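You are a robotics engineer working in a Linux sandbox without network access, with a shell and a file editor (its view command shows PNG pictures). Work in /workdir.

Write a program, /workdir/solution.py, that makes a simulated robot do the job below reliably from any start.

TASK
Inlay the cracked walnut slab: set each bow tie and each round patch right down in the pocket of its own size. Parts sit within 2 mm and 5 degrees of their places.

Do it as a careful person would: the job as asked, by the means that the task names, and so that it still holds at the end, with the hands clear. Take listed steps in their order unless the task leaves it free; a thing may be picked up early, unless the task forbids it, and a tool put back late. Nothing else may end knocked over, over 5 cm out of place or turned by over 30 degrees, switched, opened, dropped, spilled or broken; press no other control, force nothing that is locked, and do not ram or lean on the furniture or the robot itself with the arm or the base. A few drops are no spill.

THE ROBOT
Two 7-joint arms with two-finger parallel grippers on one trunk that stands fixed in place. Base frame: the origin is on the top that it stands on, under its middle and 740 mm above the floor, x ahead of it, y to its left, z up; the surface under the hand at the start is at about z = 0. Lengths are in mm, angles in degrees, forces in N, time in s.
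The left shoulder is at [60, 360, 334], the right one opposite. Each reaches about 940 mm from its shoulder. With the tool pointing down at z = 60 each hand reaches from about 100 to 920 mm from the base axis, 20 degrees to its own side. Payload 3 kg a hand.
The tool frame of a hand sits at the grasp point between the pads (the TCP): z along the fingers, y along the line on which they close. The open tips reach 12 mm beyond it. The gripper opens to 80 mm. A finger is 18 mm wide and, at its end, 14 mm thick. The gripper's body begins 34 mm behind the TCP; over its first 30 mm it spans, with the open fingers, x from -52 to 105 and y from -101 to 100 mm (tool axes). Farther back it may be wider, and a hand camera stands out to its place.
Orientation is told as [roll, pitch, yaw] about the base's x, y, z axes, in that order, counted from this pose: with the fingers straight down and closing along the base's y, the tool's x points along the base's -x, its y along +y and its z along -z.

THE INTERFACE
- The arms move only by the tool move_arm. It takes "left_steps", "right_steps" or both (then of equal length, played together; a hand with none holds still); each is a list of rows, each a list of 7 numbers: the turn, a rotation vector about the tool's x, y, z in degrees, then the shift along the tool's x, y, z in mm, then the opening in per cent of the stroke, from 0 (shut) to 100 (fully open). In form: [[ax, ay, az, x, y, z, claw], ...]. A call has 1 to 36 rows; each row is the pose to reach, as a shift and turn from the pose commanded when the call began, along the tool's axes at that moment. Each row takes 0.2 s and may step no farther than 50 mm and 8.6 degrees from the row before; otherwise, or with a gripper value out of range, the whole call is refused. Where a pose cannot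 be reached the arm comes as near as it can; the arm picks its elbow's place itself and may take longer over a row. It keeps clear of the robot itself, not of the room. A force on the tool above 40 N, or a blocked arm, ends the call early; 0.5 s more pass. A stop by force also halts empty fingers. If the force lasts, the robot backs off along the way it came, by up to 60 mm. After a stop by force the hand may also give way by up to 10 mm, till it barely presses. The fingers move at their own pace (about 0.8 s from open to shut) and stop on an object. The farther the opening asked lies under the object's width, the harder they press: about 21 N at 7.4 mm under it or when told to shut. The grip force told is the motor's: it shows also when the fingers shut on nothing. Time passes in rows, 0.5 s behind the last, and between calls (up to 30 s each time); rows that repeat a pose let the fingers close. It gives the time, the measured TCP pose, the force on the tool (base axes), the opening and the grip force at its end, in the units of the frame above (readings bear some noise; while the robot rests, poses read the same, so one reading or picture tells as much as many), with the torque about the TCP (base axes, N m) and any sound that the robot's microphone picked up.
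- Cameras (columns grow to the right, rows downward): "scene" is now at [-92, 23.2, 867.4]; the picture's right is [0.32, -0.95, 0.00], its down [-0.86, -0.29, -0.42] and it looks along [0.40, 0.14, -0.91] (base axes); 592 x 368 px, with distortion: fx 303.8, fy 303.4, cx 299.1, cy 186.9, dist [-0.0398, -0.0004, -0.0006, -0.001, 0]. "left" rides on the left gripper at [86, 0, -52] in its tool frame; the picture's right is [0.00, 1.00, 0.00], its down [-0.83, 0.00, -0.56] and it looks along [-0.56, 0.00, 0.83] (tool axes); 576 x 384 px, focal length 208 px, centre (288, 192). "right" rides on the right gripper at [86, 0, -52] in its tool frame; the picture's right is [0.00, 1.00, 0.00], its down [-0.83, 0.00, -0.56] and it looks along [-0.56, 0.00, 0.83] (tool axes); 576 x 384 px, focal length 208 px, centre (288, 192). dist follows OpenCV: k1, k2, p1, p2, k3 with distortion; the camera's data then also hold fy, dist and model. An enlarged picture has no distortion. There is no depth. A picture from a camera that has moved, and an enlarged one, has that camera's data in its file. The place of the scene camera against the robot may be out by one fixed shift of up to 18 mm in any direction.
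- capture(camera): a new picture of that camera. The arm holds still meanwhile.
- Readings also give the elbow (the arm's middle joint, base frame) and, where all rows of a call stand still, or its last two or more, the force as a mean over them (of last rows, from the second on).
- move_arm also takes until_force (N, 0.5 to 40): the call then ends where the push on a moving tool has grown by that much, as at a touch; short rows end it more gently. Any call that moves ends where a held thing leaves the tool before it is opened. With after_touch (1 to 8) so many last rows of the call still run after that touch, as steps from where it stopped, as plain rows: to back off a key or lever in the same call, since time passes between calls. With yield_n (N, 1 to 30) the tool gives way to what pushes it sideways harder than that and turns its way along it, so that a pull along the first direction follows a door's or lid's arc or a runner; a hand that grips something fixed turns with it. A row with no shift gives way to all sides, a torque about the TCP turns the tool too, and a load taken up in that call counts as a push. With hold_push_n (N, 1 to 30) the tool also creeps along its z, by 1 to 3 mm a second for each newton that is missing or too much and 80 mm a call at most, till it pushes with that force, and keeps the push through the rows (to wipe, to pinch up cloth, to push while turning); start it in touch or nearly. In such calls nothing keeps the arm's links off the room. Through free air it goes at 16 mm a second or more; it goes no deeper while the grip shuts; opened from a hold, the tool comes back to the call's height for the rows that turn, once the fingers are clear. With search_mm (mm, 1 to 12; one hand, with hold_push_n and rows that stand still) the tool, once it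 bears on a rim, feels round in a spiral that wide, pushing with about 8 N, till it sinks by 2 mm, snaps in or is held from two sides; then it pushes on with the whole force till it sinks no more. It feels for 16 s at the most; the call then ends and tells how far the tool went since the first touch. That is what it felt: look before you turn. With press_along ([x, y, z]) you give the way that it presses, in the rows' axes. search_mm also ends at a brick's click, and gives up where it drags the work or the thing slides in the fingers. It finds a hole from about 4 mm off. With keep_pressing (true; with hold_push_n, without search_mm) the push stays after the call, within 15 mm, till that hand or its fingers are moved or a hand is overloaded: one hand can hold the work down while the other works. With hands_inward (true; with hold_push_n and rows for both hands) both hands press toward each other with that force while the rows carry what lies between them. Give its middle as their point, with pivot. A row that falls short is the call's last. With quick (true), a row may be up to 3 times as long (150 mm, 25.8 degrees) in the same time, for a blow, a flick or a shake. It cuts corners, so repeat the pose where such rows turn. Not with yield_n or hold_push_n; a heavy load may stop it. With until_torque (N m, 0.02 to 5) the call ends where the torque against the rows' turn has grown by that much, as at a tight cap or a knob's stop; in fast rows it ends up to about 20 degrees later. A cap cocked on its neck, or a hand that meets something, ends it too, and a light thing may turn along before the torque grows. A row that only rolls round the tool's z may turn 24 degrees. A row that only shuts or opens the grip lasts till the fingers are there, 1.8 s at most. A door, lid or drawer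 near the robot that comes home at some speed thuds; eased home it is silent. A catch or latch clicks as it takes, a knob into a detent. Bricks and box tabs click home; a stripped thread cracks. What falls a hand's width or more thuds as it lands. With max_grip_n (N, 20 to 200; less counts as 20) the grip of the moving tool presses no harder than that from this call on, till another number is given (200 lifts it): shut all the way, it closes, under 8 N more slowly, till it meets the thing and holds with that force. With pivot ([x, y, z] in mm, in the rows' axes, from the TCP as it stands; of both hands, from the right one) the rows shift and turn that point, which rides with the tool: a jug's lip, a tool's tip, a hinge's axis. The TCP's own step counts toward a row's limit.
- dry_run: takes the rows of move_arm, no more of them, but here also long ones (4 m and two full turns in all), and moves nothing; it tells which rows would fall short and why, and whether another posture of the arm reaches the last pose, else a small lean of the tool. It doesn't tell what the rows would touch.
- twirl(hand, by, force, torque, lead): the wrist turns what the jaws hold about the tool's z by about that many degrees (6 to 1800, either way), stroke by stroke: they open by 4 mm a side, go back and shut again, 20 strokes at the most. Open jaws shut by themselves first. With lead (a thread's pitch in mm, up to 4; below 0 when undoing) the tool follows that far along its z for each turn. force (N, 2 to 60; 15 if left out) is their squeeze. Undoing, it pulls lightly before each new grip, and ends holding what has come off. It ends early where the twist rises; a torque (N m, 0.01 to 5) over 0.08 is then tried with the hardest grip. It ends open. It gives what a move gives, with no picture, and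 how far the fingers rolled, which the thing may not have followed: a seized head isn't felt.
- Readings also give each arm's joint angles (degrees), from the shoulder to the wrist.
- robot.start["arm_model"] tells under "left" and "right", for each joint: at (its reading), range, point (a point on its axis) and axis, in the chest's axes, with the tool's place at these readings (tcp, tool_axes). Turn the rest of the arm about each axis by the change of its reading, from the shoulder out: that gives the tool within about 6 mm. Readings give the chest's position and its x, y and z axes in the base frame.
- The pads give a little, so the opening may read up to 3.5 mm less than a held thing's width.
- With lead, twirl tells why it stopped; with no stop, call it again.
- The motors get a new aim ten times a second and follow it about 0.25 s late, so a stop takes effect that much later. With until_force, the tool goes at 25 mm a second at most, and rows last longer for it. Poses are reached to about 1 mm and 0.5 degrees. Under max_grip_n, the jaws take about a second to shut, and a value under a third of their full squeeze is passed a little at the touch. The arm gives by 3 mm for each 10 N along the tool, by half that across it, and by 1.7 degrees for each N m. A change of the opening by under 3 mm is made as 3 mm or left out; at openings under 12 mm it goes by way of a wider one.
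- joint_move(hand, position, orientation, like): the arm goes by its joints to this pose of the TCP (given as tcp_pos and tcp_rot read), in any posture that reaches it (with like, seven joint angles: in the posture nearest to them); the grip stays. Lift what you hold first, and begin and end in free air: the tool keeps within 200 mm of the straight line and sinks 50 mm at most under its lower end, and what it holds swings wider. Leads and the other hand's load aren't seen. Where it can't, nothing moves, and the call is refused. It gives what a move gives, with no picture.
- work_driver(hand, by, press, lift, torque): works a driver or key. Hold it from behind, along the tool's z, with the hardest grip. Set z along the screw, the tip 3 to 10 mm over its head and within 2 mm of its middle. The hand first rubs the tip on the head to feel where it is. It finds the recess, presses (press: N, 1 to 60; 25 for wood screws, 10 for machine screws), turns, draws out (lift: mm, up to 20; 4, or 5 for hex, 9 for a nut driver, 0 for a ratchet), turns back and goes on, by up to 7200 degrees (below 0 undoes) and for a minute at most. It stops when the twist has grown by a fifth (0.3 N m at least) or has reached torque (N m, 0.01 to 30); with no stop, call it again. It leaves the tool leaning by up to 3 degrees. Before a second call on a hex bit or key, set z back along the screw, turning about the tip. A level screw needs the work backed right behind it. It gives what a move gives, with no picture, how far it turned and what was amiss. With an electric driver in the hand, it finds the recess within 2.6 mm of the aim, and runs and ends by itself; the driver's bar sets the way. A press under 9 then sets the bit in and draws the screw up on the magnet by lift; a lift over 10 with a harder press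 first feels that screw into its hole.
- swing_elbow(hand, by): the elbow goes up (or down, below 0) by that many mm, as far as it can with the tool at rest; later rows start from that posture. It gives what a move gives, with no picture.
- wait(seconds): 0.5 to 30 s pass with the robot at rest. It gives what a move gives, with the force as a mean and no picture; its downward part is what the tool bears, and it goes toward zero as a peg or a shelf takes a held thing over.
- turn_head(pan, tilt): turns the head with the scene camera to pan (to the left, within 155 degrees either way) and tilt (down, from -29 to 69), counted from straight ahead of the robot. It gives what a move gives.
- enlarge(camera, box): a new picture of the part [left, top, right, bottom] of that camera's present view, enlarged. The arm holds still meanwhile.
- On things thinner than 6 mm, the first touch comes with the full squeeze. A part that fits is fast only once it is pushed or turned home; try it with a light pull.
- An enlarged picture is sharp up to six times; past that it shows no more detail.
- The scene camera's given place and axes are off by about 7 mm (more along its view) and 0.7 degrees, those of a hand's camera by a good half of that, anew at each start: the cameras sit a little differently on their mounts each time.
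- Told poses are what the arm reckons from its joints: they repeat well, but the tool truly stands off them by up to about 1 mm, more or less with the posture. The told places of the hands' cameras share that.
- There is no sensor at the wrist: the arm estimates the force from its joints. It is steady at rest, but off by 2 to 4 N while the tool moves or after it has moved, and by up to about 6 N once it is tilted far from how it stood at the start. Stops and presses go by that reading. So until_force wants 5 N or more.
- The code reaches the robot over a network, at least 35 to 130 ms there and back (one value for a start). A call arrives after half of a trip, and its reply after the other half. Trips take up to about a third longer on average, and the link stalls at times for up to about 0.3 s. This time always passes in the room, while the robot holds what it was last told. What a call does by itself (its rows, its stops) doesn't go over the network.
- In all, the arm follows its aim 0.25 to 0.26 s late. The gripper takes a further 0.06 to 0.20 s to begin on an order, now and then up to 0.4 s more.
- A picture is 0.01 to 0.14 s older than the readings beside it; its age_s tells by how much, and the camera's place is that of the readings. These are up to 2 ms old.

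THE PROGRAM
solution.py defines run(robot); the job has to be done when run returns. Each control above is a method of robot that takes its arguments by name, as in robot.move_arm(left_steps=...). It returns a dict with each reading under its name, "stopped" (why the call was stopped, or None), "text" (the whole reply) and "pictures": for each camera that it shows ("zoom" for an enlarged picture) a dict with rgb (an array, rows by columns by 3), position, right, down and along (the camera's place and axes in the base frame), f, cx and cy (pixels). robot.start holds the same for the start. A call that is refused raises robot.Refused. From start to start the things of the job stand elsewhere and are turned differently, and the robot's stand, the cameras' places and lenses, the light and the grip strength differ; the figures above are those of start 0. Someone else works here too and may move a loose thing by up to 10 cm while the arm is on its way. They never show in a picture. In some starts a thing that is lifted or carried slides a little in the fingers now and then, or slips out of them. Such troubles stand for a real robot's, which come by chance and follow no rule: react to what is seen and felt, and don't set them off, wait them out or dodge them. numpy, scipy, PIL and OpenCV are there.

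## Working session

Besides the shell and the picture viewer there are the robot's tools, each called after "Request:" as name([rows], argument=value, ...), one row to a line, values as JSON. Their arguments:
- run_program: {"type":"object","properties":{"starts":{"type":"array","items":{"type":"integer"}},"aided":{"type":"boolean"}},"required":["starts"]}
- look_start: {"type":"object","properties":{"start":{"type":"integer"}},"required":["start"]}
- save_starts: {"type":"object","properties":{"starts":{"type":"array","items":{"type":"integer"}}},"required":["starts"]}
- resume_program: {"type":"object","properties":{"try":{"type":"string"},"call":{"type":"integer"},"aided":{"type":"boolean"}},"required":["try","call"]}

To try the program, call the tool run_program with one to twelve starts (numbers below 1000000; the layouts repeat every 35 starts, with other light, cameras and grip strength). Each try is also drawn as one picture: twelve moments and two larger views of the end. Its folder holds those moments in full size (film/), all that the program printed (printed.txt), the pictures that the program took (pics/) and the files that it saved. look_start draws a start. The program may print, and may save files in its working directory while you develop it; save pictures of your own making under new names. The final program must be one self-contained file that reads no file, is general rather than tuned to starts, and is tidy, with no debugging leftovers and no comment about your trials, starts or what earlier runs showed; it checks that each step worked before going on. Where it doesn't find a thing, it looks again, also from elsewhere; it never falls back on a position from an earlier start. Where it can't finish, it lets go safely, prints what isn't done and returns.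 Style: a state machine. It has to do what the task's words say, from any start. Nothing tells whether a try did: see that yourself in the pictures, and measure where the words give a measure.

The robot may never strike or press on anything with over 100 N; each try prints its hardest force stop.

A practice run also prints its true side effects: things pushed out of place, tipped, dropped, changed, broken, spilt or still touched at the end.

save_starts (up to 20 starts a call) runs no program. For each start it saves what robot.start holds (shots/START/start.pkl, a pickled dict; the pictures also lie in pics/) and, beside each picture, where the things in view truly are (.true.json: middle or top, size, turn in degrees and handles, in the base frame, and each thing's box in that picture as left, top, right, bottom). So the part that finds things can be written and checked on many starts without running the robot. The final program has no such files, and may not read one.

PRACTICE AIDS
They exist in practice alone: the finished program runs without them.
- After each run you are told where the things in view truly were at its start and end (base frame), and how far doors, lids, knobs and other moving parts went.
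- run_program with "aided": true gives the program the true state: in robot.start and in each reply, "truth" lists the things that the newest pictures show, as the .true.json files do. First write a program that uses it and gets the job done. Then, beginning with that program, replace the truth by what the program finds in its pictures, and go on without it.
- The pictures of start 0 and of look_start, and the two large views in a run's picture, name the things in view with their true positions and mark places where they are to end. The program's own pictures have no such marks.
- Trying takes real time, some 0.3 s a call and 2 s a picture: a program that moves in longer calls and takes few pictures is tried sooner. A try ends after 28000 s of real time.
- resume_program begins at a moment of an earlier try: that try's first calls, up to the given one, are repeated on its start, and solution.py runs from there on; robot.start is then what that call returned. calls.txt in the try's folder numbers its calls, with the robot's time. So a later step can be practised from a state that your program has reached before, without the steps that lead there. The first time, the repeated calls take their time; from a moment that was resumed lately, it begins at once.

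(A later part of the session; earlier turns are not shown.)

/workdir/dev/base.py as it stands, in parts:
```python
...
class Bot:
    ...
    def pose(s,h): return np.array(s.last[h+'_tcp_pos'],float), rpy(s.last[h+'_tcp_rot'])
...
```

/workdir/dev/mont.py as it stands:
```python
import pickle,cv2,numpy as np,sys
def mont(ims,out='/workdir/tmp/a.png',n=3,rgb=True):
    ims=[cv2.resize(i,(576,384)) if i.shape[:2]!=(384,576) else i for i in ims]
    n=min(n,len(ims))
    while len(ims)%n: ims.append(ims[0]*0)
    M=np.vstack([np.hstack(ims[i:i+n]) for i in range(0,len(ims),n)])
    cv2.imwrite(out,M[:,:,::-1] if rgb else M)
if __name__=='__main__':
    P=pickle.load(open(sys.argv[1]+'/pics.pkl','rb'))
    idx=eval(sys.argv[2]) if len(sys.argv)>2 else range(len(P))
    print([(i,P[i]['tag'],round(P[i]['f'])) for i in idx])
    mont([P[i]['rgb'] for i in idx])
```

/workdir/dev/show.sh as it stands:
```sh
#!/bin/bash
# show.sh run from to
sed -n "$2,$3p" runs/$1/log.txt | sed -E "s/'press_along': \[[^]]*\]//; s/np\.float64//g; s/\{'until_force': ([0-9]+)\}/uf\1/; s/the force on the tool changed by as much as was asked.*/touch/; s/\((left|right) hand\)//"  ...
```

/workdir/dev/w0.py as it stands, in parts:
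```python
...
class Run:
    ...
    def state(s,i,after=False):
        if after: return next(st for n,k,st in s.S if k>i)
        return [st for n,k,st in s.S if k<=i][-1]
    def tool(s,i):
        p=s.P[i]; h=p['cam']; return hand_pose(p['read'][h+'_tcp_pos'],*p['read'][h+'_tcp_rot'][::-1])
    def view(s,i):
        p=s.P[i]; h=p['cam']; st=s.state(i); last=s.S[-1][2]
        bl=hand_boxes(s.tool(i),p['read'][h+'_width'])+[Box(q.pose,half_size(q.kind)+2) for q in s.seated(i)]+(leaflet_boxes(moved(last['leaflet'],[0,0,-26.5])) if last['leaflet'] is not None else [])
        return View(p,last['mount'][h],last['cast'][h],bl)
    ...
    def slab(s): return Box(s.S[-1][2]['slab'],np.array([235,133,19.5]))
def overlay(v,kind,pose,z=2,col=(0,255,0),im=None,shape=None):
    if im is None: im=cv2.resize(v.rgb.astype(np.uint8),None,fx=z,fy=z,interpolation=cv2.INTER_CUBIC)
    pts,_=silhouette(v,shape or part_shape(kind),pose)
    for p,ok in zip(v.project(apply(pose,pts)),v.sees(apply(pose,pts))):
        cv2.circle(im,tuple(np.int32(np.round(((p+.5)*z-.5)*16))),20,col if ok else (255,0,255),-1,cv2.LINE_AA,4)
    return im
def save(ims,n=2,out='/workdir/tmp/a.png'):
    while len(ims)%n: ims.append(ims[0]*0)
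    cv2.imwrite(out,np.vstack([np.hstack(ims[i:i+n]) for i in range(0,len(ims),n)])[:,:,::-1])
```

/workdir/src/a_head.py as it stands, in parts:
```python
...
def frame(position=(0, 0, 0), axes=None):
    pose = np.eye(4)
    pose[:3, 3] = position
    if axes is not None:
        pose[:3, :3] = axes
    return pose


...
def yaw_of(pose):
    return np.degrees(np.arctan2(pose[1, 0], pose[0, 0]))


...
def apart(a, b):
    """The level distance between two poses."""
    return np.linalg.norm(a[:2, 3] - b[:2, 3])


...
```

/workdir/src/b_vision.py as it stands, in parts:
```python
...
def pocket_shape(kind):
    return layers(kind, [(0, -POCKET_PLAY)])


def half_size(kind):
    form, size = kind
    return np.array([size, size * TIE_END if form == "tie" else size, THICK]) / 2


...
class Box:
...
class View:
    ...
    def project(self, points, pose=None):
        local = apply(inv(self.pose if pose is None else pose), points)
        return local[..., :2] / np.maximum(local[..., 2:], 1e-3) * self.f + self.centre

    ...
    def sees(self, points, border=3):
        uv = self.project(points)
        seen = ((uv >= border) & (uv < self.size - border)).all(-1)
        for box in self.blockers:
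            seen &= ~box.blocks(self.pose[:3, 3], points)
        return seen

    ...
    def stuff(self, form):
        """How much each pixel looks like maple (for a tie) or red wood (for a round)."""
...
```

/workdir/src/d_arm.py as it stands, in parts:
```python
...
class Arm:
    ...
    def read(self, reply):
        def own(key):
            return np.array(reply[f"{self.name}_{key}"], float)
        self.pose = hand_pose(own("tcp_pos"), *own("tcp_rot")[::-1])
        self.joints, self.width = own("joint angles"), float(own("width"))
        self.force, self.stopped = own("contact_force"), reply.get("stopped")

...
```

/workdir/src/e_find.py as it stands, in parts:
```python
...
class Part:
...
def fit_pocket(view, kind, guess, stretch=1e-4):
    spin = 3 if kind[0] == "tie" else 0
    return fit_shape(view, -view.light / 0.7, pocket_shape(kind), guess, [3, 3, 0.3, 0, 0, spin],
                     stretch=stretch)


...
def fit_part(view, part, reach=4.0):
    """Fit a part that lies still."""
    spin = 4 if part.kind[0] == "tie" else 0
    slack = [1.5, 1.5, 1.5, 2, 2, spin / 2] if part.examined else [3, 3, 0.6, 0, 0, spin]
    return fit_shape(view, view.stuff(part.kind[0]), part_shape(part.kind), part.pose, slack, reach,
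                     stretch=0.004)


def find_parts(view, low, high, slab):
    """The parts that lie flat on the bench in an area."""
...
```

View /workdir/runs/018_start30/film.png

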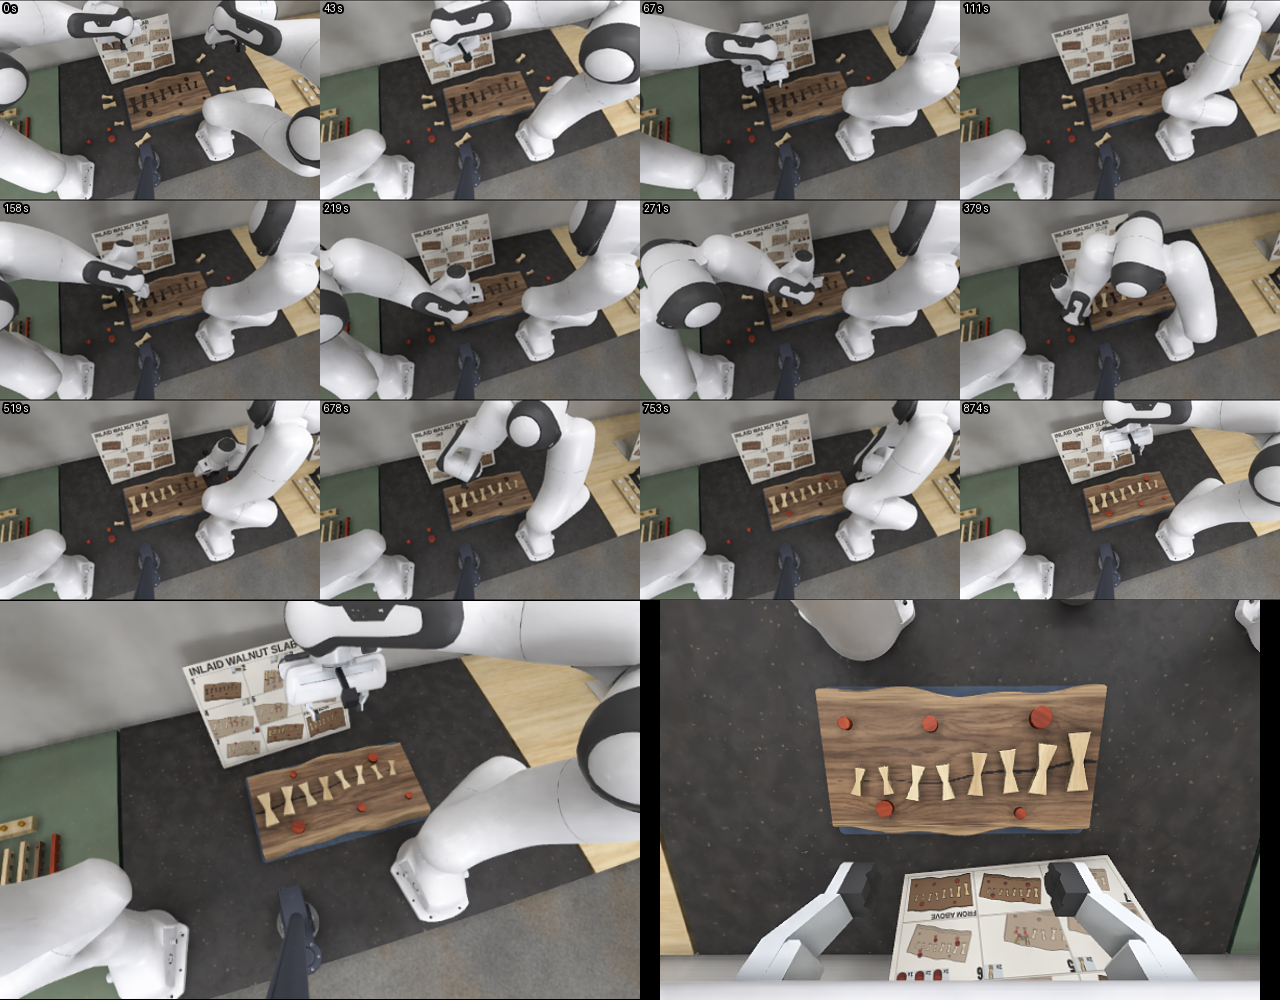

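```bash
cd /workdir && ls runs/018_start30/film runs/018_start30/pics | head -30; cat runs/018_start30/printed.txt; dev/show.sh 018_start15 325 356 220
```

```text
runs/018_start30/film:
00_0s.png
01_43s.png
02_67s.png
03_111s.png
04_158s.png
05_219s.png
06_271s.png
07_379s.png
08_519s.png
09_678s.png
10_753s.png
11_874s.png

runs/018_start30/pics:
000_left.json
000_left.png
000_right.json
000_right.png
000_scene.json
000_scene.png
011_left.json
011_left.png
017_right.json
017_right.png
019_zoom.json
019_zoom.png
022_zoom.json
022_zoom.png
024_zoom.json
#222 t299.8 joint l  [313.4, -218.0, 204.3] [-0.4, 0.2, -170.1] F [-0.3, 0.2, -2.7] w 0.0 q [66, 22, 0, 108, 0, 50, -104] 
#223 t301.6 joint l  [326.5, -238.5, 223.6] [-9.7, 2.3, -127.2] F [-0.4, 2.0, -1.2] w 0.0 q [63, 30, 3, 90, 1, 69, -62] 
#224 t303.3 joint l  [331.0, -244.8, 249.3] [-12.7, 15.4, -87.1] F [0.8, 0.5, 0.4] w 0.0 q [62, 38, 3, 73, 4, 88, -22] 
#225 t305.1 joint l  [331.7, -237.4, 280.7] [0.2, 30.0, -44.8] F [-0.9, 2.5, -0.1] w 0.0 q [61, 46, 2, 55, 8, 107, 19] 
#226 t306.9 move_ l  [331.8, -237.4, 280.4] [0.2, 30.0, -44.9] F [-0.8, 2.5, -0.1] w 80.1 q [61, 46, 2, 55, 8, 107, 19] 
#227 enlarge left pic43
  strays [('tie', [315.0, -219.0, 50.0], 1029)] leaflet [617.4, -206.1, 26.5, 90.5]
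  parts 8 [(60, [83.4, -490.3, 10.6, -64.2]), (48, [356.3, 135.1, 10.6, -78.0]), (48, [346.6, -503.5, 10.4, -92.4]), (35, [276.6, 205.3, 10.4, -0.0]), (30, [262.0, -594.7, 10.3, -0.0]), (25, [408.2, -601.7, 10.4, -0.0]),
== CHOOSE ('tie', 60)
== EXAMINE ('tie', 60)
#228 t308.3 joint l  [337.5, -242.0, 200.6] [0.2, 30.1, -44.9] F [0.2, 2.3, -0.9] w 80.1 q [61, 50, 3, 60, 7, 99, 18] 
#229 enlarge left pic44
#230 t310.6 joint l  [344.2, -251.6, 192.5] [-17.2, 10.8, -105.8] F [-0.6, 2.3, 1.0] w 80.1 q [61, 44, 3, 72, 4, 84, -41] 
#231 t312.8 joint l  [349.3, -255.9, 191.7] [-9.1, -4.2, -164.0] F [-1.2, 1.7, 0.2] w 80.1 q [62, 37, 2, 84, 1, 69, -101] 
#232 t315.0 joint l  [349.2, -253.3, 196.7] [-0.2, 0.0, 135.0] F [-0.7, 1.2, -0.6] w 80.1 q [68, 31, -4, 96, 2, 54, -162] 
#233 enlarge left pic45
#234 t317.0 joint l  [351.3, -220.1, 197.0] [-0.1, 0.1, -179.8] F [-0.1, -0.1, -1.0] w 80.1 q [64, 26, -1, 103, 0, 51, -116] 
#235 t318.8 joint l  [349.3, -184.7, 196.2] [0.2, 0.0, -134.9] F [-0.4, 0.5, 0.4] w 80.1 q [60, 21, 2, 112, -1, 47, -72] 
#236 enlarge left pic46
#237 t320.8 joint l  [322.7, -196.9, 195.8] [0.3, 0.0, -90.0] F [0.7, 1.8, 0.9] w 80.1 q [62, 21, 3, 112, -2, 48, -24] 
#238 t322.8 joint l  [294.6, -208.2, 195.6] [0.3, -0.1, -44.9] F [0.4, -0.1, -1.7] w 80.1 q [66, 20, 2, 112, -1, 48, 24] 
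#239 t324.7 joint l  [266.6, -218.7, 196.2] [0.1, -0.2, 0.0] F [-0.2, 1.9, -0.3] w 80.1 q [68, 20, 2, 112, -1, 48, 71] 
#240 enlarge left pic47
  strays [] leaflet [617.4, -206.1, 26.5, 90.5]
  parts 9 [(60, [313.5, -219.9, 49.5, 9.8, 0]), (60, [83.4, -490.3, 10.6, -64.2]), (48, [356.3, 135.1, 10.6, -78.0]), (48, [346.6, -503.5, 10.4, -92.4]), (35, [276.6, 205.3, 10.4, -0.0]), (30, [262.0, -594.7, 10.3, -0.0]
  cpu 3.6
== CHOOSE ('tie', 60)
60 mm bow tie: out of reach
== CHOOSE ('tie', 60)
  way left [313.5, -219.9, 62.5, -170.2] tilt 0 cost 4 w 13.6 29.6 taker None
== APPROACH ('tie', 60)
#241 t329.2 joint l  [313.2, -219.1, 104.6] [0.0, -0.2, 9.7] F [-0.7, 1.7, 0.8] w 80.1 q [66, 32, 0, 109, 0, 39, 76] 
```

```bash
cd /workdir && dev/show.sh 018_start19 82 130 200; echo ...; dev/show.sh 018_start19 352 378 200
```

```text
#69 t105.7 joint l  [410.5, 489.2, 339.8] [0.0, 11.7, -0.2] F [0.9, 0.5, 0.3] w 80.0 q [-18, -24, 0, 140, -4, 75, -17] 
#70 enlarge left pic20
#71 t107.7 joint l  [349.8, 489.8, 339.9] [-0.1, 29.9, -0.2] F [3.4, 0.2, -0.8] w 80.0 q [-19, -22, 1, 139, -9, 92, -17] 
#72 enlarge left pic21
  strays [('tie', [179.0, -509.0, 10.0], 8465), ('tie', [452.0, -509.0, 10.0], 8226), ('tie', [417.0, 275.0, 50.0], 18), ('tie', [416.0, 327.0, 50.0], 6)] leaflet [589.7, 202.8, 26.5, 92.5]
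  parts 13 [(96, [260.0, -246.9, 10.5, -80.3]), (84, [184.7, 470.7, 10.3, 59.0]), (72, [397.4, -193.0, 10.5, 81.3]), (72, [332.4, 441.6, 10.6, -69.4]), (60, [404.8, 456.0, 10.7, 72.8]), (48, [322.0, -
  cpu 5.2
== CHOOSE 
== EXAMINE 
  strays [('tie', [452.0, -509.0, 10.0], 8226), ('tie', [417.0, 275.0, 50.0], 18), ('tie', [416.0, 327.0, 50.0], 6)] leaflet [589.7, 202.8, 26.5, 92.5]
  parts 13 [(96, [260.0, -246.9, 10.5, -80.3]), (84, [184.7, 470.7, 10.3, 59.0]), (72, [397.4, -193.0, 10.5, 81.3]), (72, [332.4, 441.6, 10.6, -69.4]), (60, [404.8, 456.0, 10.7, 72.8]), (48, [322.0, -
== CHOOSE 
== EXAMINE 
  strays [('tie', [417.0, 275.0, 50.0], 18), ('tie', [416.0, 327.0, 50.0], 6)] leaflet [589.7, 202.8, 26.5, 92.5]
  parts 13 [(96, [260.0, -246.9, 10.5, -80.3]), (84, [184.7, 470.7, 10.3, 59.0]), (72, [397.4, -193.0, 10.5, 81.3]), (72, [332.4, 441.6, 10.6, -69.4]), (60, [404.8, 456.0, 10.7, 72.8]), (48, [322.0, -
== CHOOSE 
== EXAMINE 
#73 t110.8 joint l  [413.3, 389.3, 269.9] [2.6, 29.9, -42.1] F [1.4, 0.6, 0.6] w 80.0 q [2, -16, 3, 144, -20, 75, -29] 
#74 t112.1 joint l  [416.2, 242.7, 200.2] [0.1, 30.4, -89.9] F [2.0, -1.6, 0.3] w 80.0 q [23, -8, 6, 150, -30, 58, -41] 
#75 enlarge left pic22
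#76 t114.1 joint l  [406.5, 231.2, 193.2] [14.9, 12.5, -29.0] F [1.7, 0.0, -0.4] w 80.0 q [19, -11, 7, 152, -18, 52, 8] 
#77 t116.0 joint l  [407.3, 224.4, 192.2] [9.1, -1.2, 29.2] F [1.5, 0.1, -0.7] w 80.0 q [10, -14, 13, 155, -5, 44, 56] 
#78 t118.0 joint l  [416.8, 226.9, 196.3] [0.0, -0.1, 90.1] F [-0.2, -0.4, 0.4] w 80.0 q [4, -16, 17, 158, 8, 37, 105] 
#79 enlarge left pic23
#80 t120.2 joint l  [427.0, 246.0, 197.9] [-0.2, 0.1, 33.6] F [-1.1, -1.7, -0.6] w 80.0 q [6, -15, 12, 158, 5, 37, 47] 
#81 t122.3 joint l  [436.2, 265.6, 197.9] [-0.4, -0.2, -22.6] F [0.1, -1.0, -0.3] w 80.0 q [9, -14, 5, 157, 3, 37, -11] 
#82 t124.4 joint l  [444.5, 286.9, 197.5] [-0.1, -0.1, -78.9] F [0.1, -1.9, 0.4] w 80.0 q [9, -14, 2, 156, 1, 37, -69] 
#83 t126.5 joint l  [450.7, 309.0, 196.3] [0.0, -0.2, -135.2] F [0.9, -1.8, 0.2] w 80.0 q [12, -13, -4, 156, -2, 37, -127] 
#84 enlarge left pic24
#85 t128.1 joint l  [451.4, 308.9, 276.5] [0.0, -0.1, -135.1] F [1.7, -2.2, -1.4] w 80.0 q [12, -23, -4, 151, -2, 52, -126] 
#86 t129.8 joint l  [495.5, 403.1, 327.6] [-0.2, 0.0, -79.7] F [0.1, -1.7, 0.9] w 80.0 q [-1, -19, -4, 139, -2, 60, -84] 
#87 t131.6 joint l  [508.4, 510.6, 379.4] [0.1, 0.3, -24.8] F [0.4, -2.5, -0.4] w 80.0 q [-16, -15, -2, 128, -1, 67, -43] 
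#88 t133.3 joint l  [489.7, 620.7, 429.6] [-0.2, -0.1, 30.1] F [-0.1, -1.6, -0.9] w 80.0 q [-30, -11, -1, 116, 0, 74, -1] 
#89 t135.5 joint r  [494.6, -480.3, 418.7] [0.2, 0.1, -15.0] F [2.1, 1.7, 0.3] w 80.0 q [-16, -20, 0, 127, 0, 73, -1] 
#90 t136.8 joint r  [459.7, -360.6, 400.1] [-0.2, -0.1, 0.0] F [1.9, 0.5, -0.2] w 80.0 q [-3, -29, 2, 137, 1, 71, -1] 
#91 t138.1 joint r  [540.2, -172.4, 374.0] [-0.4, -0.1, 0.1] F [1.0, 0.2, 1.0] w 80.0 q [17, -7, 4, 121, 0, 67, 21] 
#92 t139.6 joint r  [517.4, 62.2, 303.9] [-0.3, -0.1, 0.0] F [2.0, -0.3, 0.5] w 80.0 q [39, 14, 4, 104, -1, 62, 44] 
#93 t141.0 joint r  [368.0, 274.5, 196.2] [-0.3, -0.3, 0.0] F [0.8, 1.8, 1.1] w 80.0 q [62, 36, 3, 87, -2, 57, 66] 
#94 enlarge right pic25
  strays [('tie', [416.0, 327.0, 50.0], 6)] leaflet [589.7, 202.8, 26.5, 92.5]
  parts 13 [(96, [260.0, -246.9, 10.5, -80.3]), (84, [184.7, 470.7, 10.3, 59.0]), (72, [397.4, -193.0, 10.5, 81.3]), (72, [332.4, 441.6, 10.6, -69.4]), (60, [404.8, 456.0, 10.7, 72.8]), (48, [322.0, -
  cpu 4.1
== CHOOSE 
== EXAMINE 
#95 t146.4 joint r  [385.8, 280.6, 193.9] [-4.2, -7.4, 55.0] F [-1.8, 1.4, -1.2] w 80.0 q [61, 35, 3, 91, -10, 48, 15] 
#96 t148.3 joint r  [396.8, 288.5, 194.0] [-16.1, -3.4, 111.3] F [0.8, 2.6, -1.4] w 80.0 q [61, 34, 3, 95, -16, 38, -36] 
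#97 t151.0 joint r  [399.1, 297.2, 197.1] [-19.0, 14.7, 165.0] F [1.3, 0.6, -0.3] w 80.0 q [61, 33, 3, 98, -24, 29, -86] 
#98 t153.0 joint r  [393.0, 304.7, 201.2] [-0.2, 29.9, -135.1] F [1.4, 1.6, 0.7] w 80.0 q [62, 33, 1, 101, -28, 19, -138] 
#99 enlarge right pic26
...
#259 t374.0 move_ l uf10 [332.5, 440.5, 23.7] [0.2, 0.3, 110.1] F [0.7, -0.3, 1.7] w 33.0 q [-6, 25, -20, 146, -142, -14, -132] 
#260 t375.4 move_ l  [332.5, 440.5, 23.7] [0.2, 0.3, 110.2] F [0.8, -0.3, 1.7] w 14.7 q [-6, 24, -20, 146, -142, -14, -132] 
#261 t376.6 move_ l  [331.5, 441.0, 66.4] [0.0, 0.0, 110.3] F [1.2, -1.5, -0.8] w 14.7 q [8, 19, -33, 147, -149, -20, -122] 
#262 enlarge left pic46
  fit measure_in_hand [331.6 441.6  53.5] -69.6 seen 0.64 agree 1.0 scale 1.0
  inhand [-0.5 -0.3 12.9] [ 0.001  0.002 -1.   ]
== CARRY ('tie', 72)
#263 t378.2 joint l  [331.6, 440.4, 96.7] [0.0, 0.0, 110.3] F [0.2, -2.0, -1.6] w 14.7 q [13, 14, -35, 146, -160, -24, -110] 
#264 t379.9 joint l  [407.0, 316.0, 100.2] [3.7, 14.3, 173.5] F [-0.5, -0.8, 0.1] w 14.7 q [19, 10, -29, 151, -120, -14, -73] 
#265 joint_move REFUSED it found no way there; nothing moved
#266 t381.1 wait r {'seconds': 0.6} [490.5, -619.0, 430.0] [-0.1, 0.2, -29.7] F [0.4, 2.5, 0.2] w 0.0 q [-28, -11, -2, 116, 0, 75, -1] 
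#267 t383.1 joint l  [407.1, 315.5, 131.2] [3.6, 14.2, 173.3] F [-0.7, -1.8, 0.3] w 14.7 q [21, 6, -24, 145, -152, -18, -36] 
#268 joint_move REFUSED it found no way there; nothing moved
#269 t384.3 wait r {'seconds': 0.6} [490.6, -618.9, 430.0] [-0.1, 0.2, -29.7] F [0.6, 2.3, 0.6] w 0.0 q [-28, -11, -2, 116, 0, 75, -1] 
#270 t386.1 joint l  [407.2, 315.1, 161.2] [3.5, 14.2, 173.2] F [-1.5, -2.0, -1.8] w 14.7 q [28, 2, -27, 143, -164, -22, -21] 
#271 t387.9 joint l  [424.3, 202.7, 163.4] [24.1, 7.7, -138.7] F [-0.3, -2.0, -0.1] w 14.7 q [28, 1, -21, 149, -124, -13, -6] 
#272 joint_move REFUSED it found no way there; nothing moved
#273 t389.2 wait r {'seconds': 0.6} [490.5, -619.0, 430.0] [-0.1, 0.2, -29.7] F [1.1, 1.8, 1.7] w 0.0 q [-28, -11, -2, 116, 0, 75, -1] 
#274 t391.3 joint l  [425.0, 203.0, 193.4] [24.1, 7.3, -138.9] F [-0.8, -1.1, -0.5] w 14.7 q [31, -1, -17, 142, -153, -17, 29] 
#275 joint_move REFUSED it found no way there; nothing moved
#276 t392.5 wait r {'seconds': 0.6} [490.6, -618.9, 429.9] [-0.1, 0.2, -29.7] F [0.6, 1.7, -0.4] w 0.0 q [-28, -11, -2, 116, 0, 75, -1] 
72 mm bow tie: no way to the pocket
== SET_DOWN ('tie', 72)
#277 t395.6 joint l  [399.7, 259.8, 222.9] [24.1, 7.3, -138.9] F [-0.2, -2.9, 0.6] w 14.7 q [26, -11, -20, 147, -159, -22, 27] 
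#278 t396.7 joint l  [365.1, 307.0, 244.2] [24.1, 7.3, -138.9] F [0.1, -2.9, 0.2] w 14.7 q [15, -20, -18, 152, -161, -27, 21] 
#279 t398.1 joint l  [473.5, 303.7, 294.3] [38.5, 19.7, -126.3] F [-0.4, -1.8, 1.0] w 14.7 q [8, -18, -15, 148, -136, -13, -1] 
#280 t399.3 joint l  [562.1, 351.8, 355.7] [47.6, 30.7, -108.3] F [-2.0, -3.2, 0.3] w 14.7 q [2, -17, -10, 142, -115, 1, -17] 
```

```bash
cd /workdir && dev/show.sh 018_start19 620 665 200
```

```text
== APPROACH ('tie', 48)
#449 t626.2 joint l  [344.2, -79.3, 79.8] [-0.4, -0.9, -150.8] F [0.2, -0.3, 1.5] w 0.0 q [55, 22, 2, 132, 0, 26, -94] 
#450 t628.1 joint l  [321.5, -185.5, 65.3] [-0.1, 0.2, -109.7] F [-0.2, 1.0, 0.0] w 0.0 q [62, 33, 2, 114, -2, 33, -44] 
#451 t629.5 move_ l  [321.6, -185.4, 65.3] [0.0, 0.2, -109.8] F [-0.1, 0.9, 0.0] w 28.0 q [62, 33, 2, 114, -2, 33, -44] 
#452 enlarge left pic72
  fit fit_part [ 323.2 -182.5   11.1] 70.5 seen 1.0 agree 0.99 scale 1.003
== PICK ('tie', 48)
#453 t630.8 move_ l uf10 [323.2, -182.7, 49.6] [0.2, -0.2, -109.8] F [0.1, -1.1, 1.6] w 28.0 q [62, 35, 2, 115, -3, 30, -44] 
#454 t632.4 move_ l uf10 [322.7, -182.7, 24.2] [-0.1, 0.3, -109.3] F [0.5, 0.0, 0.7] w 28.0 q [62, 38, 2, 113, -3, 29, -43] 
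#455 t633.7 move_ l  [322.6, -182.7, 24.1] [-0.1, 0.3, -109.3] F [0.3, 0.0, 1.0] w 11.0 q [62, 38, 2, 113, -3, 29, -43] 
#456 t634.9 move_ l  [324.0, -181.7, 65.8] [-0.1, -0.3, -109.7] F [0.4, -1.6, -1.1] w 11.0 q [61, 33, 3, 115, -3, 32, -44] 
#457 enlarge left pic73
  fit measure_in_hand [ 324.5 -181.5   52.7] 70.2 seen 0.62 agree 0.99 scale 1.0
  inhand [ 0.4  0.4 13.1] [-0.002 -0.004 -1.   ]
== CARRY ('tie', 48)
#458 t636.8 joint l  [326.7, -123.0, 85.2] [-0.3, 0.1, -151.6] F [0.6, -1.7, 0.4] w 11.0 q [56, 24, 5, 126, -4, 30, -88] 
#459 t638.7 joint l  [321.6, -60.0, 99.7] [-0.2, -0.3, 166.0] F [0.9, -2.8, 1.0] w 11.0 q [52, 16, 5, 138, -3, 26, -134] 
== AIM ('tie', 48)
#460 enlarge left pic74
  fit measure_in_hand [321.2 -59.5  86.4] -14.4 seen 0.63 agree 0.94 scale 1.0
#461 enlarge left pic75
  fit fit_pocket [336.7 -65.2  38.9] -11.7 seen 0.79 agree 0.5 scale 1.0
48 mm bow tie: its pocket is not in sight
  inhand [-0.5 -0.3 13.3] [-0.015  0.    -1.   ]
== SET_DOWN ('tie', 48)
#462 t640.3 joint l  [320.0, -149.4, 91.8] [0.0, -0.7, 150.9] F [0.3, 1.3, 1.2] w 11.0 q [59, 26, 3, 122, -2, 32, -145] 
#463 t641.5 joint l  [300.1, -231.0, 78.7] [0.2, -0.8, 135.6] F [1.0, 0.4, 1.0] w 11.0 q [64, 36, 4, 106, -2, 38, -155] 
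#464 enlarge left pic76
  fit measure_in_hand [ 299.6 -230.1   66. ] -44.9 seen 0.64 agree 0.98 scale 1.0
#465 t643.9 move_ l uf10 [300.4, -231.0, 35.1] [0.0, -0.3, 135.5] F [1.8, -1.1, 0.1] w 11.0 q [64, 41, 3, 105, -4, 34, -154] 
#466 t645.9 move_ l uf6 [300.4, -231.2, 24.1] [-0.2, 0.4, 135.5] F [0.8, 0.1, -0.2] w 11.0 q [65, 43, 3, 105, -5, 32, -154] ['stopped in row 6 : touch
#467 t647.1 wait r {'seconds': 0.6} [490.2, -618.4, 429.6] [-0.1, 0.1, -29.8] F [3.2, 0.7, -0.7] w 79.7 q [-29, -11, -2, 116, 0, 75, -1] 
#468 t648.2 move_ l  [300.4, -231.2, 24.1] [-0.2, 0.4, 135.5] F [1.0, 0.1, -0.7] w 28.2 q [65, 43, 3, 105, -5, 32, -154] 
#469 t649.0 move_ l  [300.2, -230.4, 43.2] [-0.2, 0.4, 135.5] F [1.5, -1.0, 0.3] w 28.2 q [64, 40, 4, 106, -5, 34, -153] 
#470 t650.0 move_ l  [301.0, -231.6, 79.9] [0.1, -1.3, 135.1] F [0.2, -1.2, -1.7] w 28.2 q [63, 36, 5, 106, -4, 39, -155] 
== CHOOSE ('tie', 48)
== CHECK_SLAB ('tie', 48)
#471 t651.8 joint l  [358.3, -151.9, 160.1] [-4.7, -3.2, -167.8] F [0.0, -1.7, -0.5] w 28.2 q [57, 23, 3, 113, 0, 50, -109] 
#472 t653.7 joint l  [385.0, -61.0, 230.7] [-10.5, 1.5, -111.1] F [2.2, -2.3, -2.0] w 28.2 q [51, 9, 0, 120, 5, 60, -62] 
#473 t655.5 joint l  [380.8, 29.4, 288.9] [-10.5, 12.1, -56.0] F [1.5, -1.5, -1.1] w 28.2 q [47, -4, -4, 128, 8, 70, -15] 
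#474 t657.4 joint l  [350.8, 109.8, 334.6] [-0.2, 21.8, -0.2] F [2.4, -1.7, -1.0] w 28.2 q [35, -18, -1, 135, 12, 81, 31] 
#475 t658.8 move_ l  [350.8, 109.7, 334.5] [-0.2, 21.9, -0.2] F [2.5, -1.6, -0.9] w 79.8 q [35, -18, -1, 135, 12, 81, 31] 
#476 capture left pic77
#477 t659.8 joint l  [350.8, 109.7, 334.5] [-0.2, 21.9, -0.2] F [2.6, -1.5, -1.0] w 79.8 q [35, -18, -1, 135, 12, 81, 31] 
#478 enlarge left pic78
  strays [('tie', [424.0, 93.0, 50.0], 21), ('tie', [195.0, 4.0, 50.0], 20), ('tie', [200.0, 242.0, 50.0], 20), ('tie', [201.0, 202.0, 50.0], 9), ('tie', [410.0, -99.0, 50.0], 7), ('tie', [199.0, -62.
```

```bash
cd /workdir && grep -n "^  parts 13" runs/018_start19/log.txt | head -1 | cut -c1-700; cat dev/w0.py; python3 dev/mont.py runs/018_start19 "[74,75,77,78]"
```

```text
87:  parts 13 [(96, [260.0, -246.9, 10.5, -80.3]), (84, [184.7, 470.7, 10.3, 59.0]), (72, [397.4, -193.0, 10.5, 81.3]), (72, [332.4, 441.6, 10.6, -69.4]), (60, [404.8, 456.0, 10.7, 72.8]), (48, [322.0, -185.3, 10.5, 70.7]), (48, [273.1, 408.3, 10.6, -81.6]), (48, [138.1, -191.4, 10.5, -59.7]), (35, [283.8, 519.2, 10.4, -0.0]), (30, [290.5, -379.0, 10.4, 0.0]), (25, [399.2, -292.8, 10.4, -0.0]), (20, [422.5, 518.7, 10.5, 0.0]), (20, [313.0, 572.5, 10.4, 0.0])]
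import pickle,glob,sys,time
for f in sorted(glob.glob('/workdir/src/[a-g]_*.py')): exec(compile(open(f).read(),f,'exec'))
sys.path.insert(0,'/workdir/dev')
from mont import mont
class Run:
    def __init__(s,d):
        s.P=pickle.load(open(f'/workdir/runs/{d}/pics.pkl','rb')); s.S=pickle.load(open(f'/workdir/runs/{d}/state.pkl','rb'))
    def state(s,i,after=False):
        if after: return next(st for n,k,st in s.S if k>i)
        return [st for n,k,st in s.S if k<=i][-1]
    def tool(s,i):
        p=s.P[i]; h=p['cam']; return hand_pose(p['read'][h+'_tcp_pos'],*p['read'][h+'_tcp_rot'][::-1])
    def view(s,i):
        p=s.P[i]; h=p['cam']; st=s.state(i); last=s.S[-1][2]
        bl=hand_boxes(s.tool(i),p['read'][h+'_width'])+[Box(q.pose,half_size(q.kind)+2) for q in s.seated(i)]+(leaflet_boxes(moved(last['leaflet'],[0,0,-26.5])) if last['leaflet'] is not None else [])
        return View(p,last['mount'][h],last['cast'][h],bl)
    def seated(s,i): return [Part(k,Pocket(k,T).seat) for k,T,f in s.state(i)['pockets'] if f]
    def parts(s,i): return [Part(k,T) for k,T in s.state(i)['parts']]
    def slab(s): return Box(s.S[-1][2]['slab'],np.array([235,133,19.5]))
def overlay(v,kind,pose,z=2,col=(0,255,0),im=None,shape=None):
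    if im is None: im=cv2.resize(v.rgb.astype(np.uint8),None,fx=z,fy=z,interpolation=cv2.INTER_CUBIC)
    pts,_=silhouette(v,shape or part_shape(kind),pose)
    for p,ok in zip(v.project(apply(pose,pts)),v.sees(apply(pose,pts))):
        cv2.circle(im,tuple(np.int32(np.round(((p+.5)*z-.5)*16))),20,col if ok else (255,0,255),-1,cv2.LINE_AA,4)
    return im
def save(ims,n=2,out='/workdir/tmp/a.png'):
    while len(ims)%n: ims.append(ims[0]*0)
    cv2.imwrite(out,np.vstack([np.hstack(ims[i:i+n]) for i in range(0,len(ims),n)])[:,:,::-1])
[(74, '#460', 543), (75, '#461', 915), (77, '#476', 208), (78, '#478', 410)]
```

View /workdir/tmp/a.png

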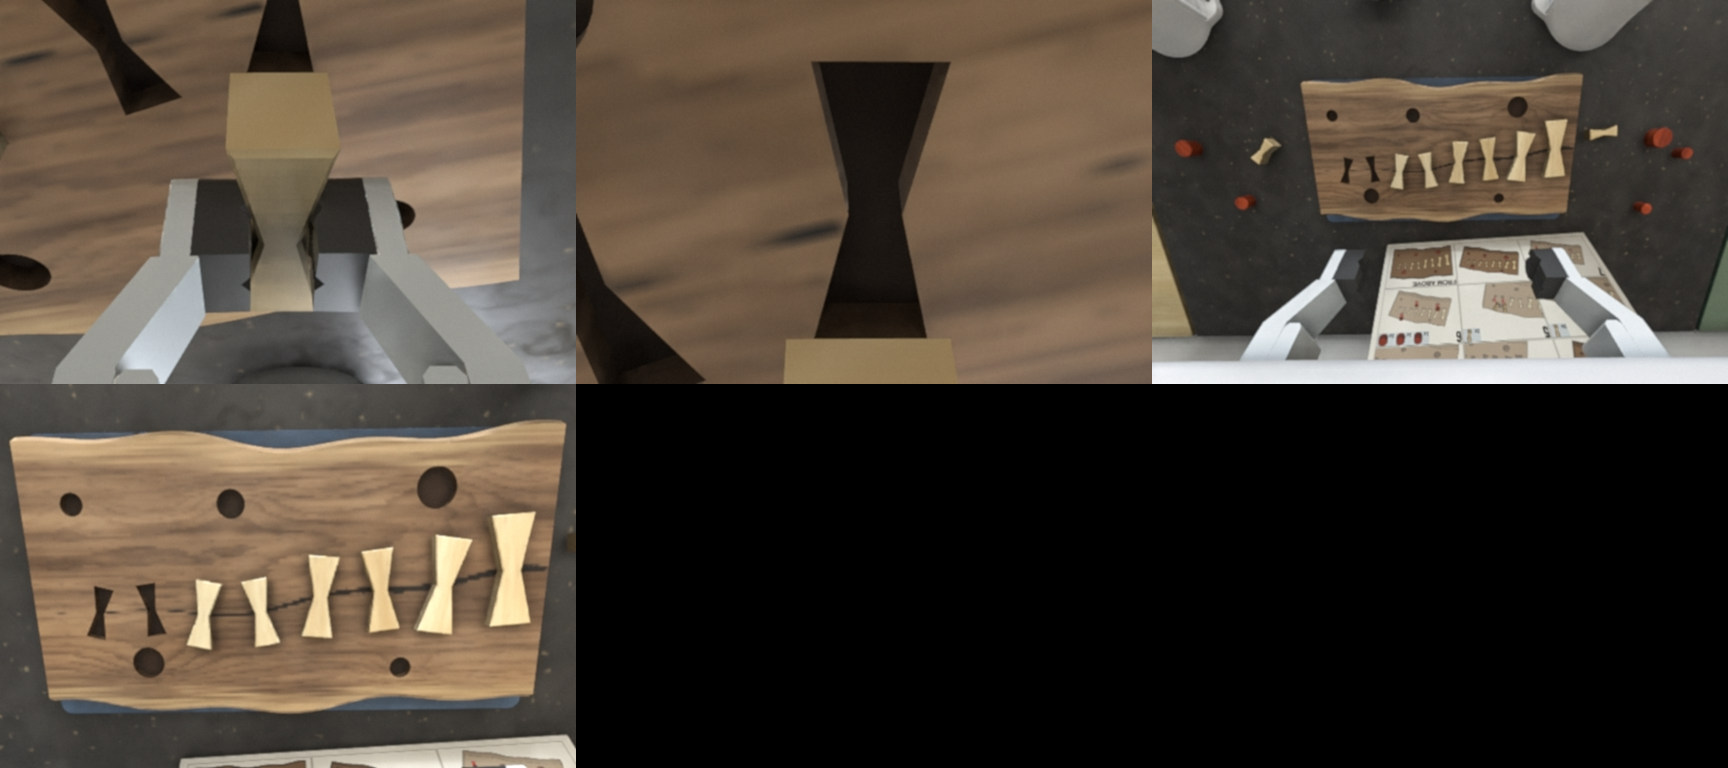

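```bash
cd /workdir && cat > dev/q1.py <<'E'
exec(open('/workdir/dev/w0.py').read())
R=Run('018_start19')
st=R.state(75); pk=[(k,T) for k,T,f in st['pockets'] if k==('tie',48)]
print([(np.r_[T[:3,3],yaw_of(T)].round(1)) for k,T in pk])
st2=R.S[-1][2]; print([(np.r_[T[:3,3],yaw_of(T)].round(1)) for k,T,f in st2['pockets'] if k==('tie',48)])
v=R.view(75); held=R.tool(75)@R.state(75,True)['in_hand']; v.blockers.append(Box(held,half_size(('tie',48))+1))
k,T=min(pk,key=lambda p:apart(p[1],frame([336,-65,0])))
ims=[overlay(v,k,T,z=1,shape=pocket_shape(k))]
f=fit_pocket(v,k,T); print(f.seen,f.agree,f.pose[:3,3],yaw_of(f.pose)); ims.append(overlay(v,k,f.pose,z=1,shape=pocket_shape(k)))
f=fit_pocket(v,k,f.pose); print(f.seen,f.agree,f.pose[:3,3],yaw_of(f.pose)); ims.append(overlay(v,k,f.pose,z=1,shape=pocket_shape(k)))
for i in range(14,22):
    v=R.view(i)
    if v.sees(np.array([[138,-191,10.]]))[0]:
        ps=find_parts(v,(60,-260),(220,-120),R.slab()); print(i,[(p.kind,p.pose[:3,3].round(1),round(yaw_of(p.pose),1)) for p in ps])
        for p in ps:
            for kk in [('tie',48),('tie',60)]:
                f=fit_part(v,Part(kk,p.pose)); print('   ',kk,f.seen,f.agree)
            ims.append(overlay(v,p.kind,p.pose,z=1))
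save(ims,3)
E
python3 dev/q1.py
```

```text
[array([336.5, -64.3,  39. , -14.2]), array([334.2, -16.9,  39. ,   7.9])]
[array([336.5, -65.9,  39. , -14.7]), array([334.4, -17.7,  39. ,   8.3])]
0.7911392405063291 0.496 [336.66711864 -65.19585341  38.85975738] -11.69543953243307
0.7911392405063291 0.504 [336.62024235 -65.19733385  38.71850572] -11.701643966110222
17 []
19 [(('tie', 60), array([ 139.3, -191.4,   10.6]), np.float64(-59.8))]
    ('tie', 48) 1.0 0.6762589928057554
    ('tie', 60) 1.0 0.6083916083916084
```

View /workdir/tmp/a.png

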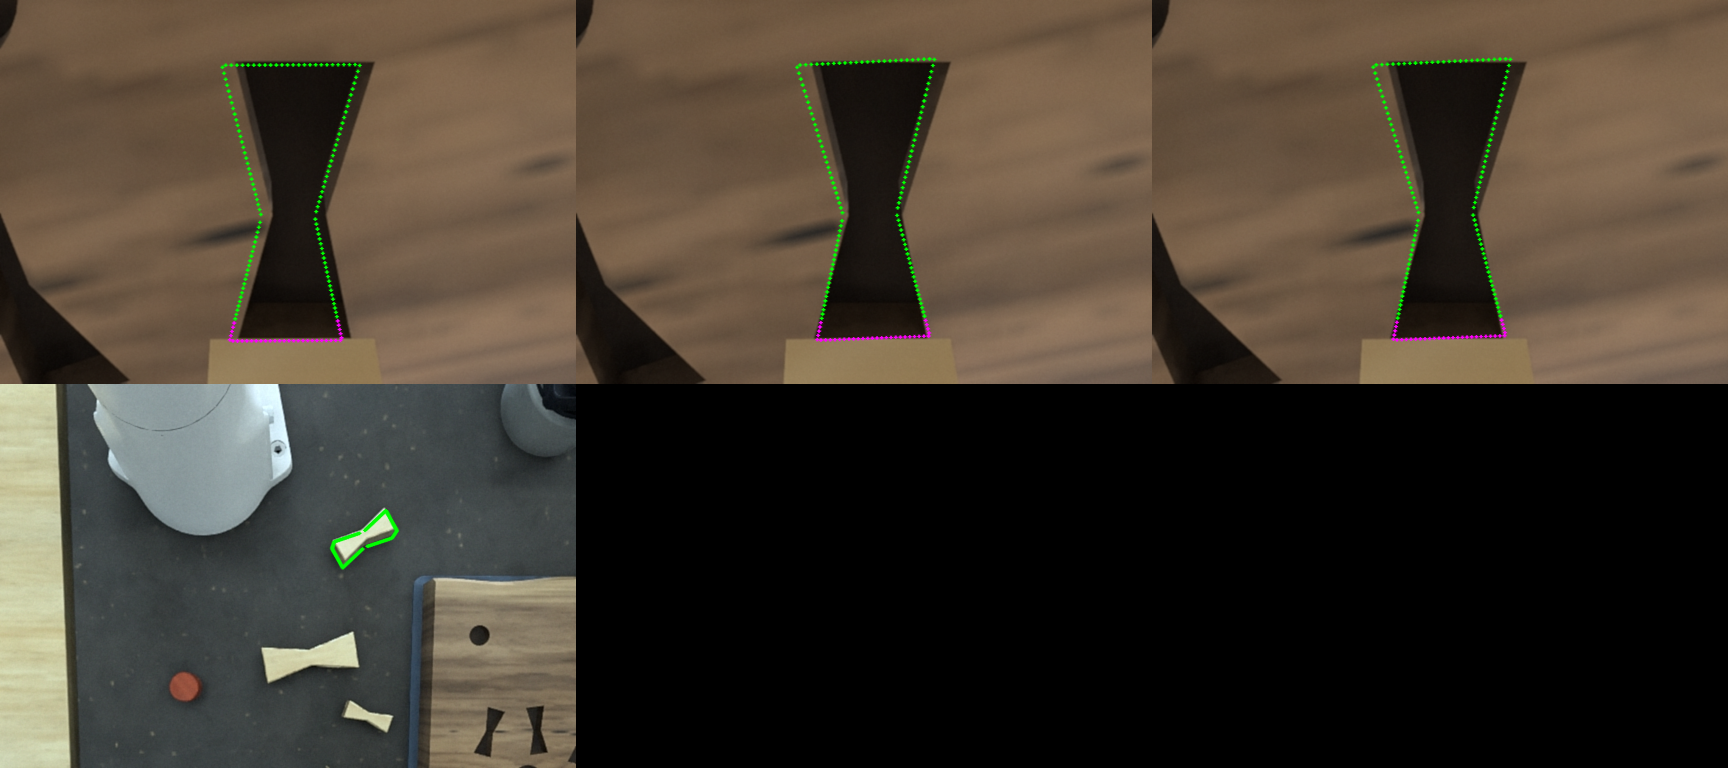

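```bash
cd /workdir && cat > dev/q2.py <<'E'
exec(open('/workdir/dev/w0.py').read())
R=Run('018_start19'); v=R.view(19)
c=np.int32(v.project(np.array([139,-191,15.]))); sl=np.s_[c[1]-45:c[1]+45,c[0]-55:c[0]+55]
z=lambda im:cv2.resize(np.ascontiguousarray(im[sl]),None,fx=6,fy=6,interpolation=cv2.INTER_NEAREST)
g=lambda m:np.dstack([np.uint8(np.clip(m,0,1)*255)]*3)
print(v.rgb[c[1]-14:c[1]+14:2,c[0]+12].astype(int).tolist(), v.hue[c[1]-14:c[1]+14:2,c[0]+12].round(2).tolist(), R.S[-1][2]['cast'])
save([z(np.uint8(v.rgb)),z(g(v.stuff('tie'))),z(g(v.hue[...,0]*2+.5)),z(g(v.hue[...,1]*2+.5))],2)
E
python3 dev/q2.py; cat dev/evalset.py | head -60
```

```text
[[221, 231, 203], [224, 235, 204], [221, 232, 201], [221, 233, 201], [222, 230, 199], [219, 225, 191], [141, 141, 115], [82, 83, 67], [85, 85, 73], [49, 52, 47], [41, 44, 44], [43, 47, 45], [47, 50, 52], [52, 57, 58]] [[0.03999999910593033, 0.14000000059604645], [0.03999999910593033, 0.14000000059604645], [0.03999999910593033, 0.14000000059604645], [0.03999999910593033, 0.15000000596046448], [0.05000000074505806, 0.15000000596046448], [0.07000000029802322, 0.1599999964237213], [0.07999999821186066, 0.1899999976158142], [0.09000000357627869, 0.20999999344348907], [0.07999999821186066, 0.1599999964237213], [0.05000000074505806, 0.10000000149011612], [0.029999999329447746, 0.009999999776482582], [0.009999999776482582, 0.019999999552965164], [0.009999999776482582, -0.009999999776482582], [0.0, -0.0]] {'left': array([0.03955364, 0.07138491]), 'right': array([-0.08863831, -0.00391102])}
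exec(open('/workdir/dev/w0.py').read())
if len(sys.argv)>1 and sys.argv[1]!='-': exec(open(sys.argv[1]).read())
C=pickle.load(open('/workdir/tmp/set.pkl','rb')); RR={}; out={}; rng=np.random.default_rng(0); last=None
for g,d,i,kind,pose in C:
    if d not in RR: RR={d:Run(d)}
    if last!=(d,i): v=RR[d].view(i); last=(d,i)
    guess=moved(pose,np.r_[rng.uniform(-2,2,2),0])
    if g.startswith('hand'): f=fit_shape(v,v.stuff(kind[0]),part_shape(kind),guess,[3,2,3,3,6,3 if kind[0]=='tie' else 0],4)
    else: f=fit_part(v,Part(kind,guess),6 if g=='approach' else 4)
    wrong=max([fit_part(v,Part(k,guess)).agree for k in KINDS if k[0]==kind[0] and k!=kind and abs(k[1]-kind[1])<=12]) if g=='survey' else 0
    out.setdefault((g,kind[0]),[]).append((round(f.agree,2),round(f.agree-wrong,2),round(apart(f.pose,pose),1),d[2:],i,kind[1]))
for k,L in sorted(out.items()):
    a=np.array([x[:3] for x in L]); print(k,len(L),'agree',np.percentile(a[:,0],[0,10,50]).round(2),'margin',np.percentile(a[:,1],[0,10,50]).round(2),'dist',np.percentile(a[:,2],[50,90,100]).round(1))
    print('    ',[(float(x[0]),float(x[1]))+x[3:] for x in sorted(L,key=lambda x:x[1])[:4]])
if len(sys.argv)>2:
    W=sorted([(x[1] if k[0]=='survey' else x[0]-.45,k,x) for k,L in out.items() for x in L])[:12]; ims=[]
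    for _,k,x in W:
        g,d,i,kind,pose=next(c for c in C if c[0]==k[0] and c[1][2:]==x[3] and c[2]==x[4] and c[3][1]==x[5]); v=Run(d).view(i)
        f=fit_shape(v,v.stuff(kind[0]),part_shape(kind),pose,[3,2,3,3,6,3],4) if g.startswith('hand') else fit_part(v,Part(kind,pose),5)
        uv=v.project(apply(f.pose,corners(half_size(kind)+4))); c=uv.mean(0); h=np.ptp(uv,axis=0).max()/2; z=int(np.ceil(140/h))
        im=overlay(v,kind,f.pose,z); m=cv2.resize(np.uint8(np.dstack([v.stuff(kind[0])]*3)*255),None,fx=z,fy=z)
        cr=lambda im:cv2.resize(cv2.getRectSubPix(im,(int(2*h*z),)*2,tuple(map(float,c*z))),(280,280))
        im=np.hstack([cr(im),cr(m)]); cv2.putText(im,f'{g} {x[3]} {i} {x[0]} {x[1]}',(3,15),0,.5,(255,255,0)); ims.append(im)
    save(ims,3)
```

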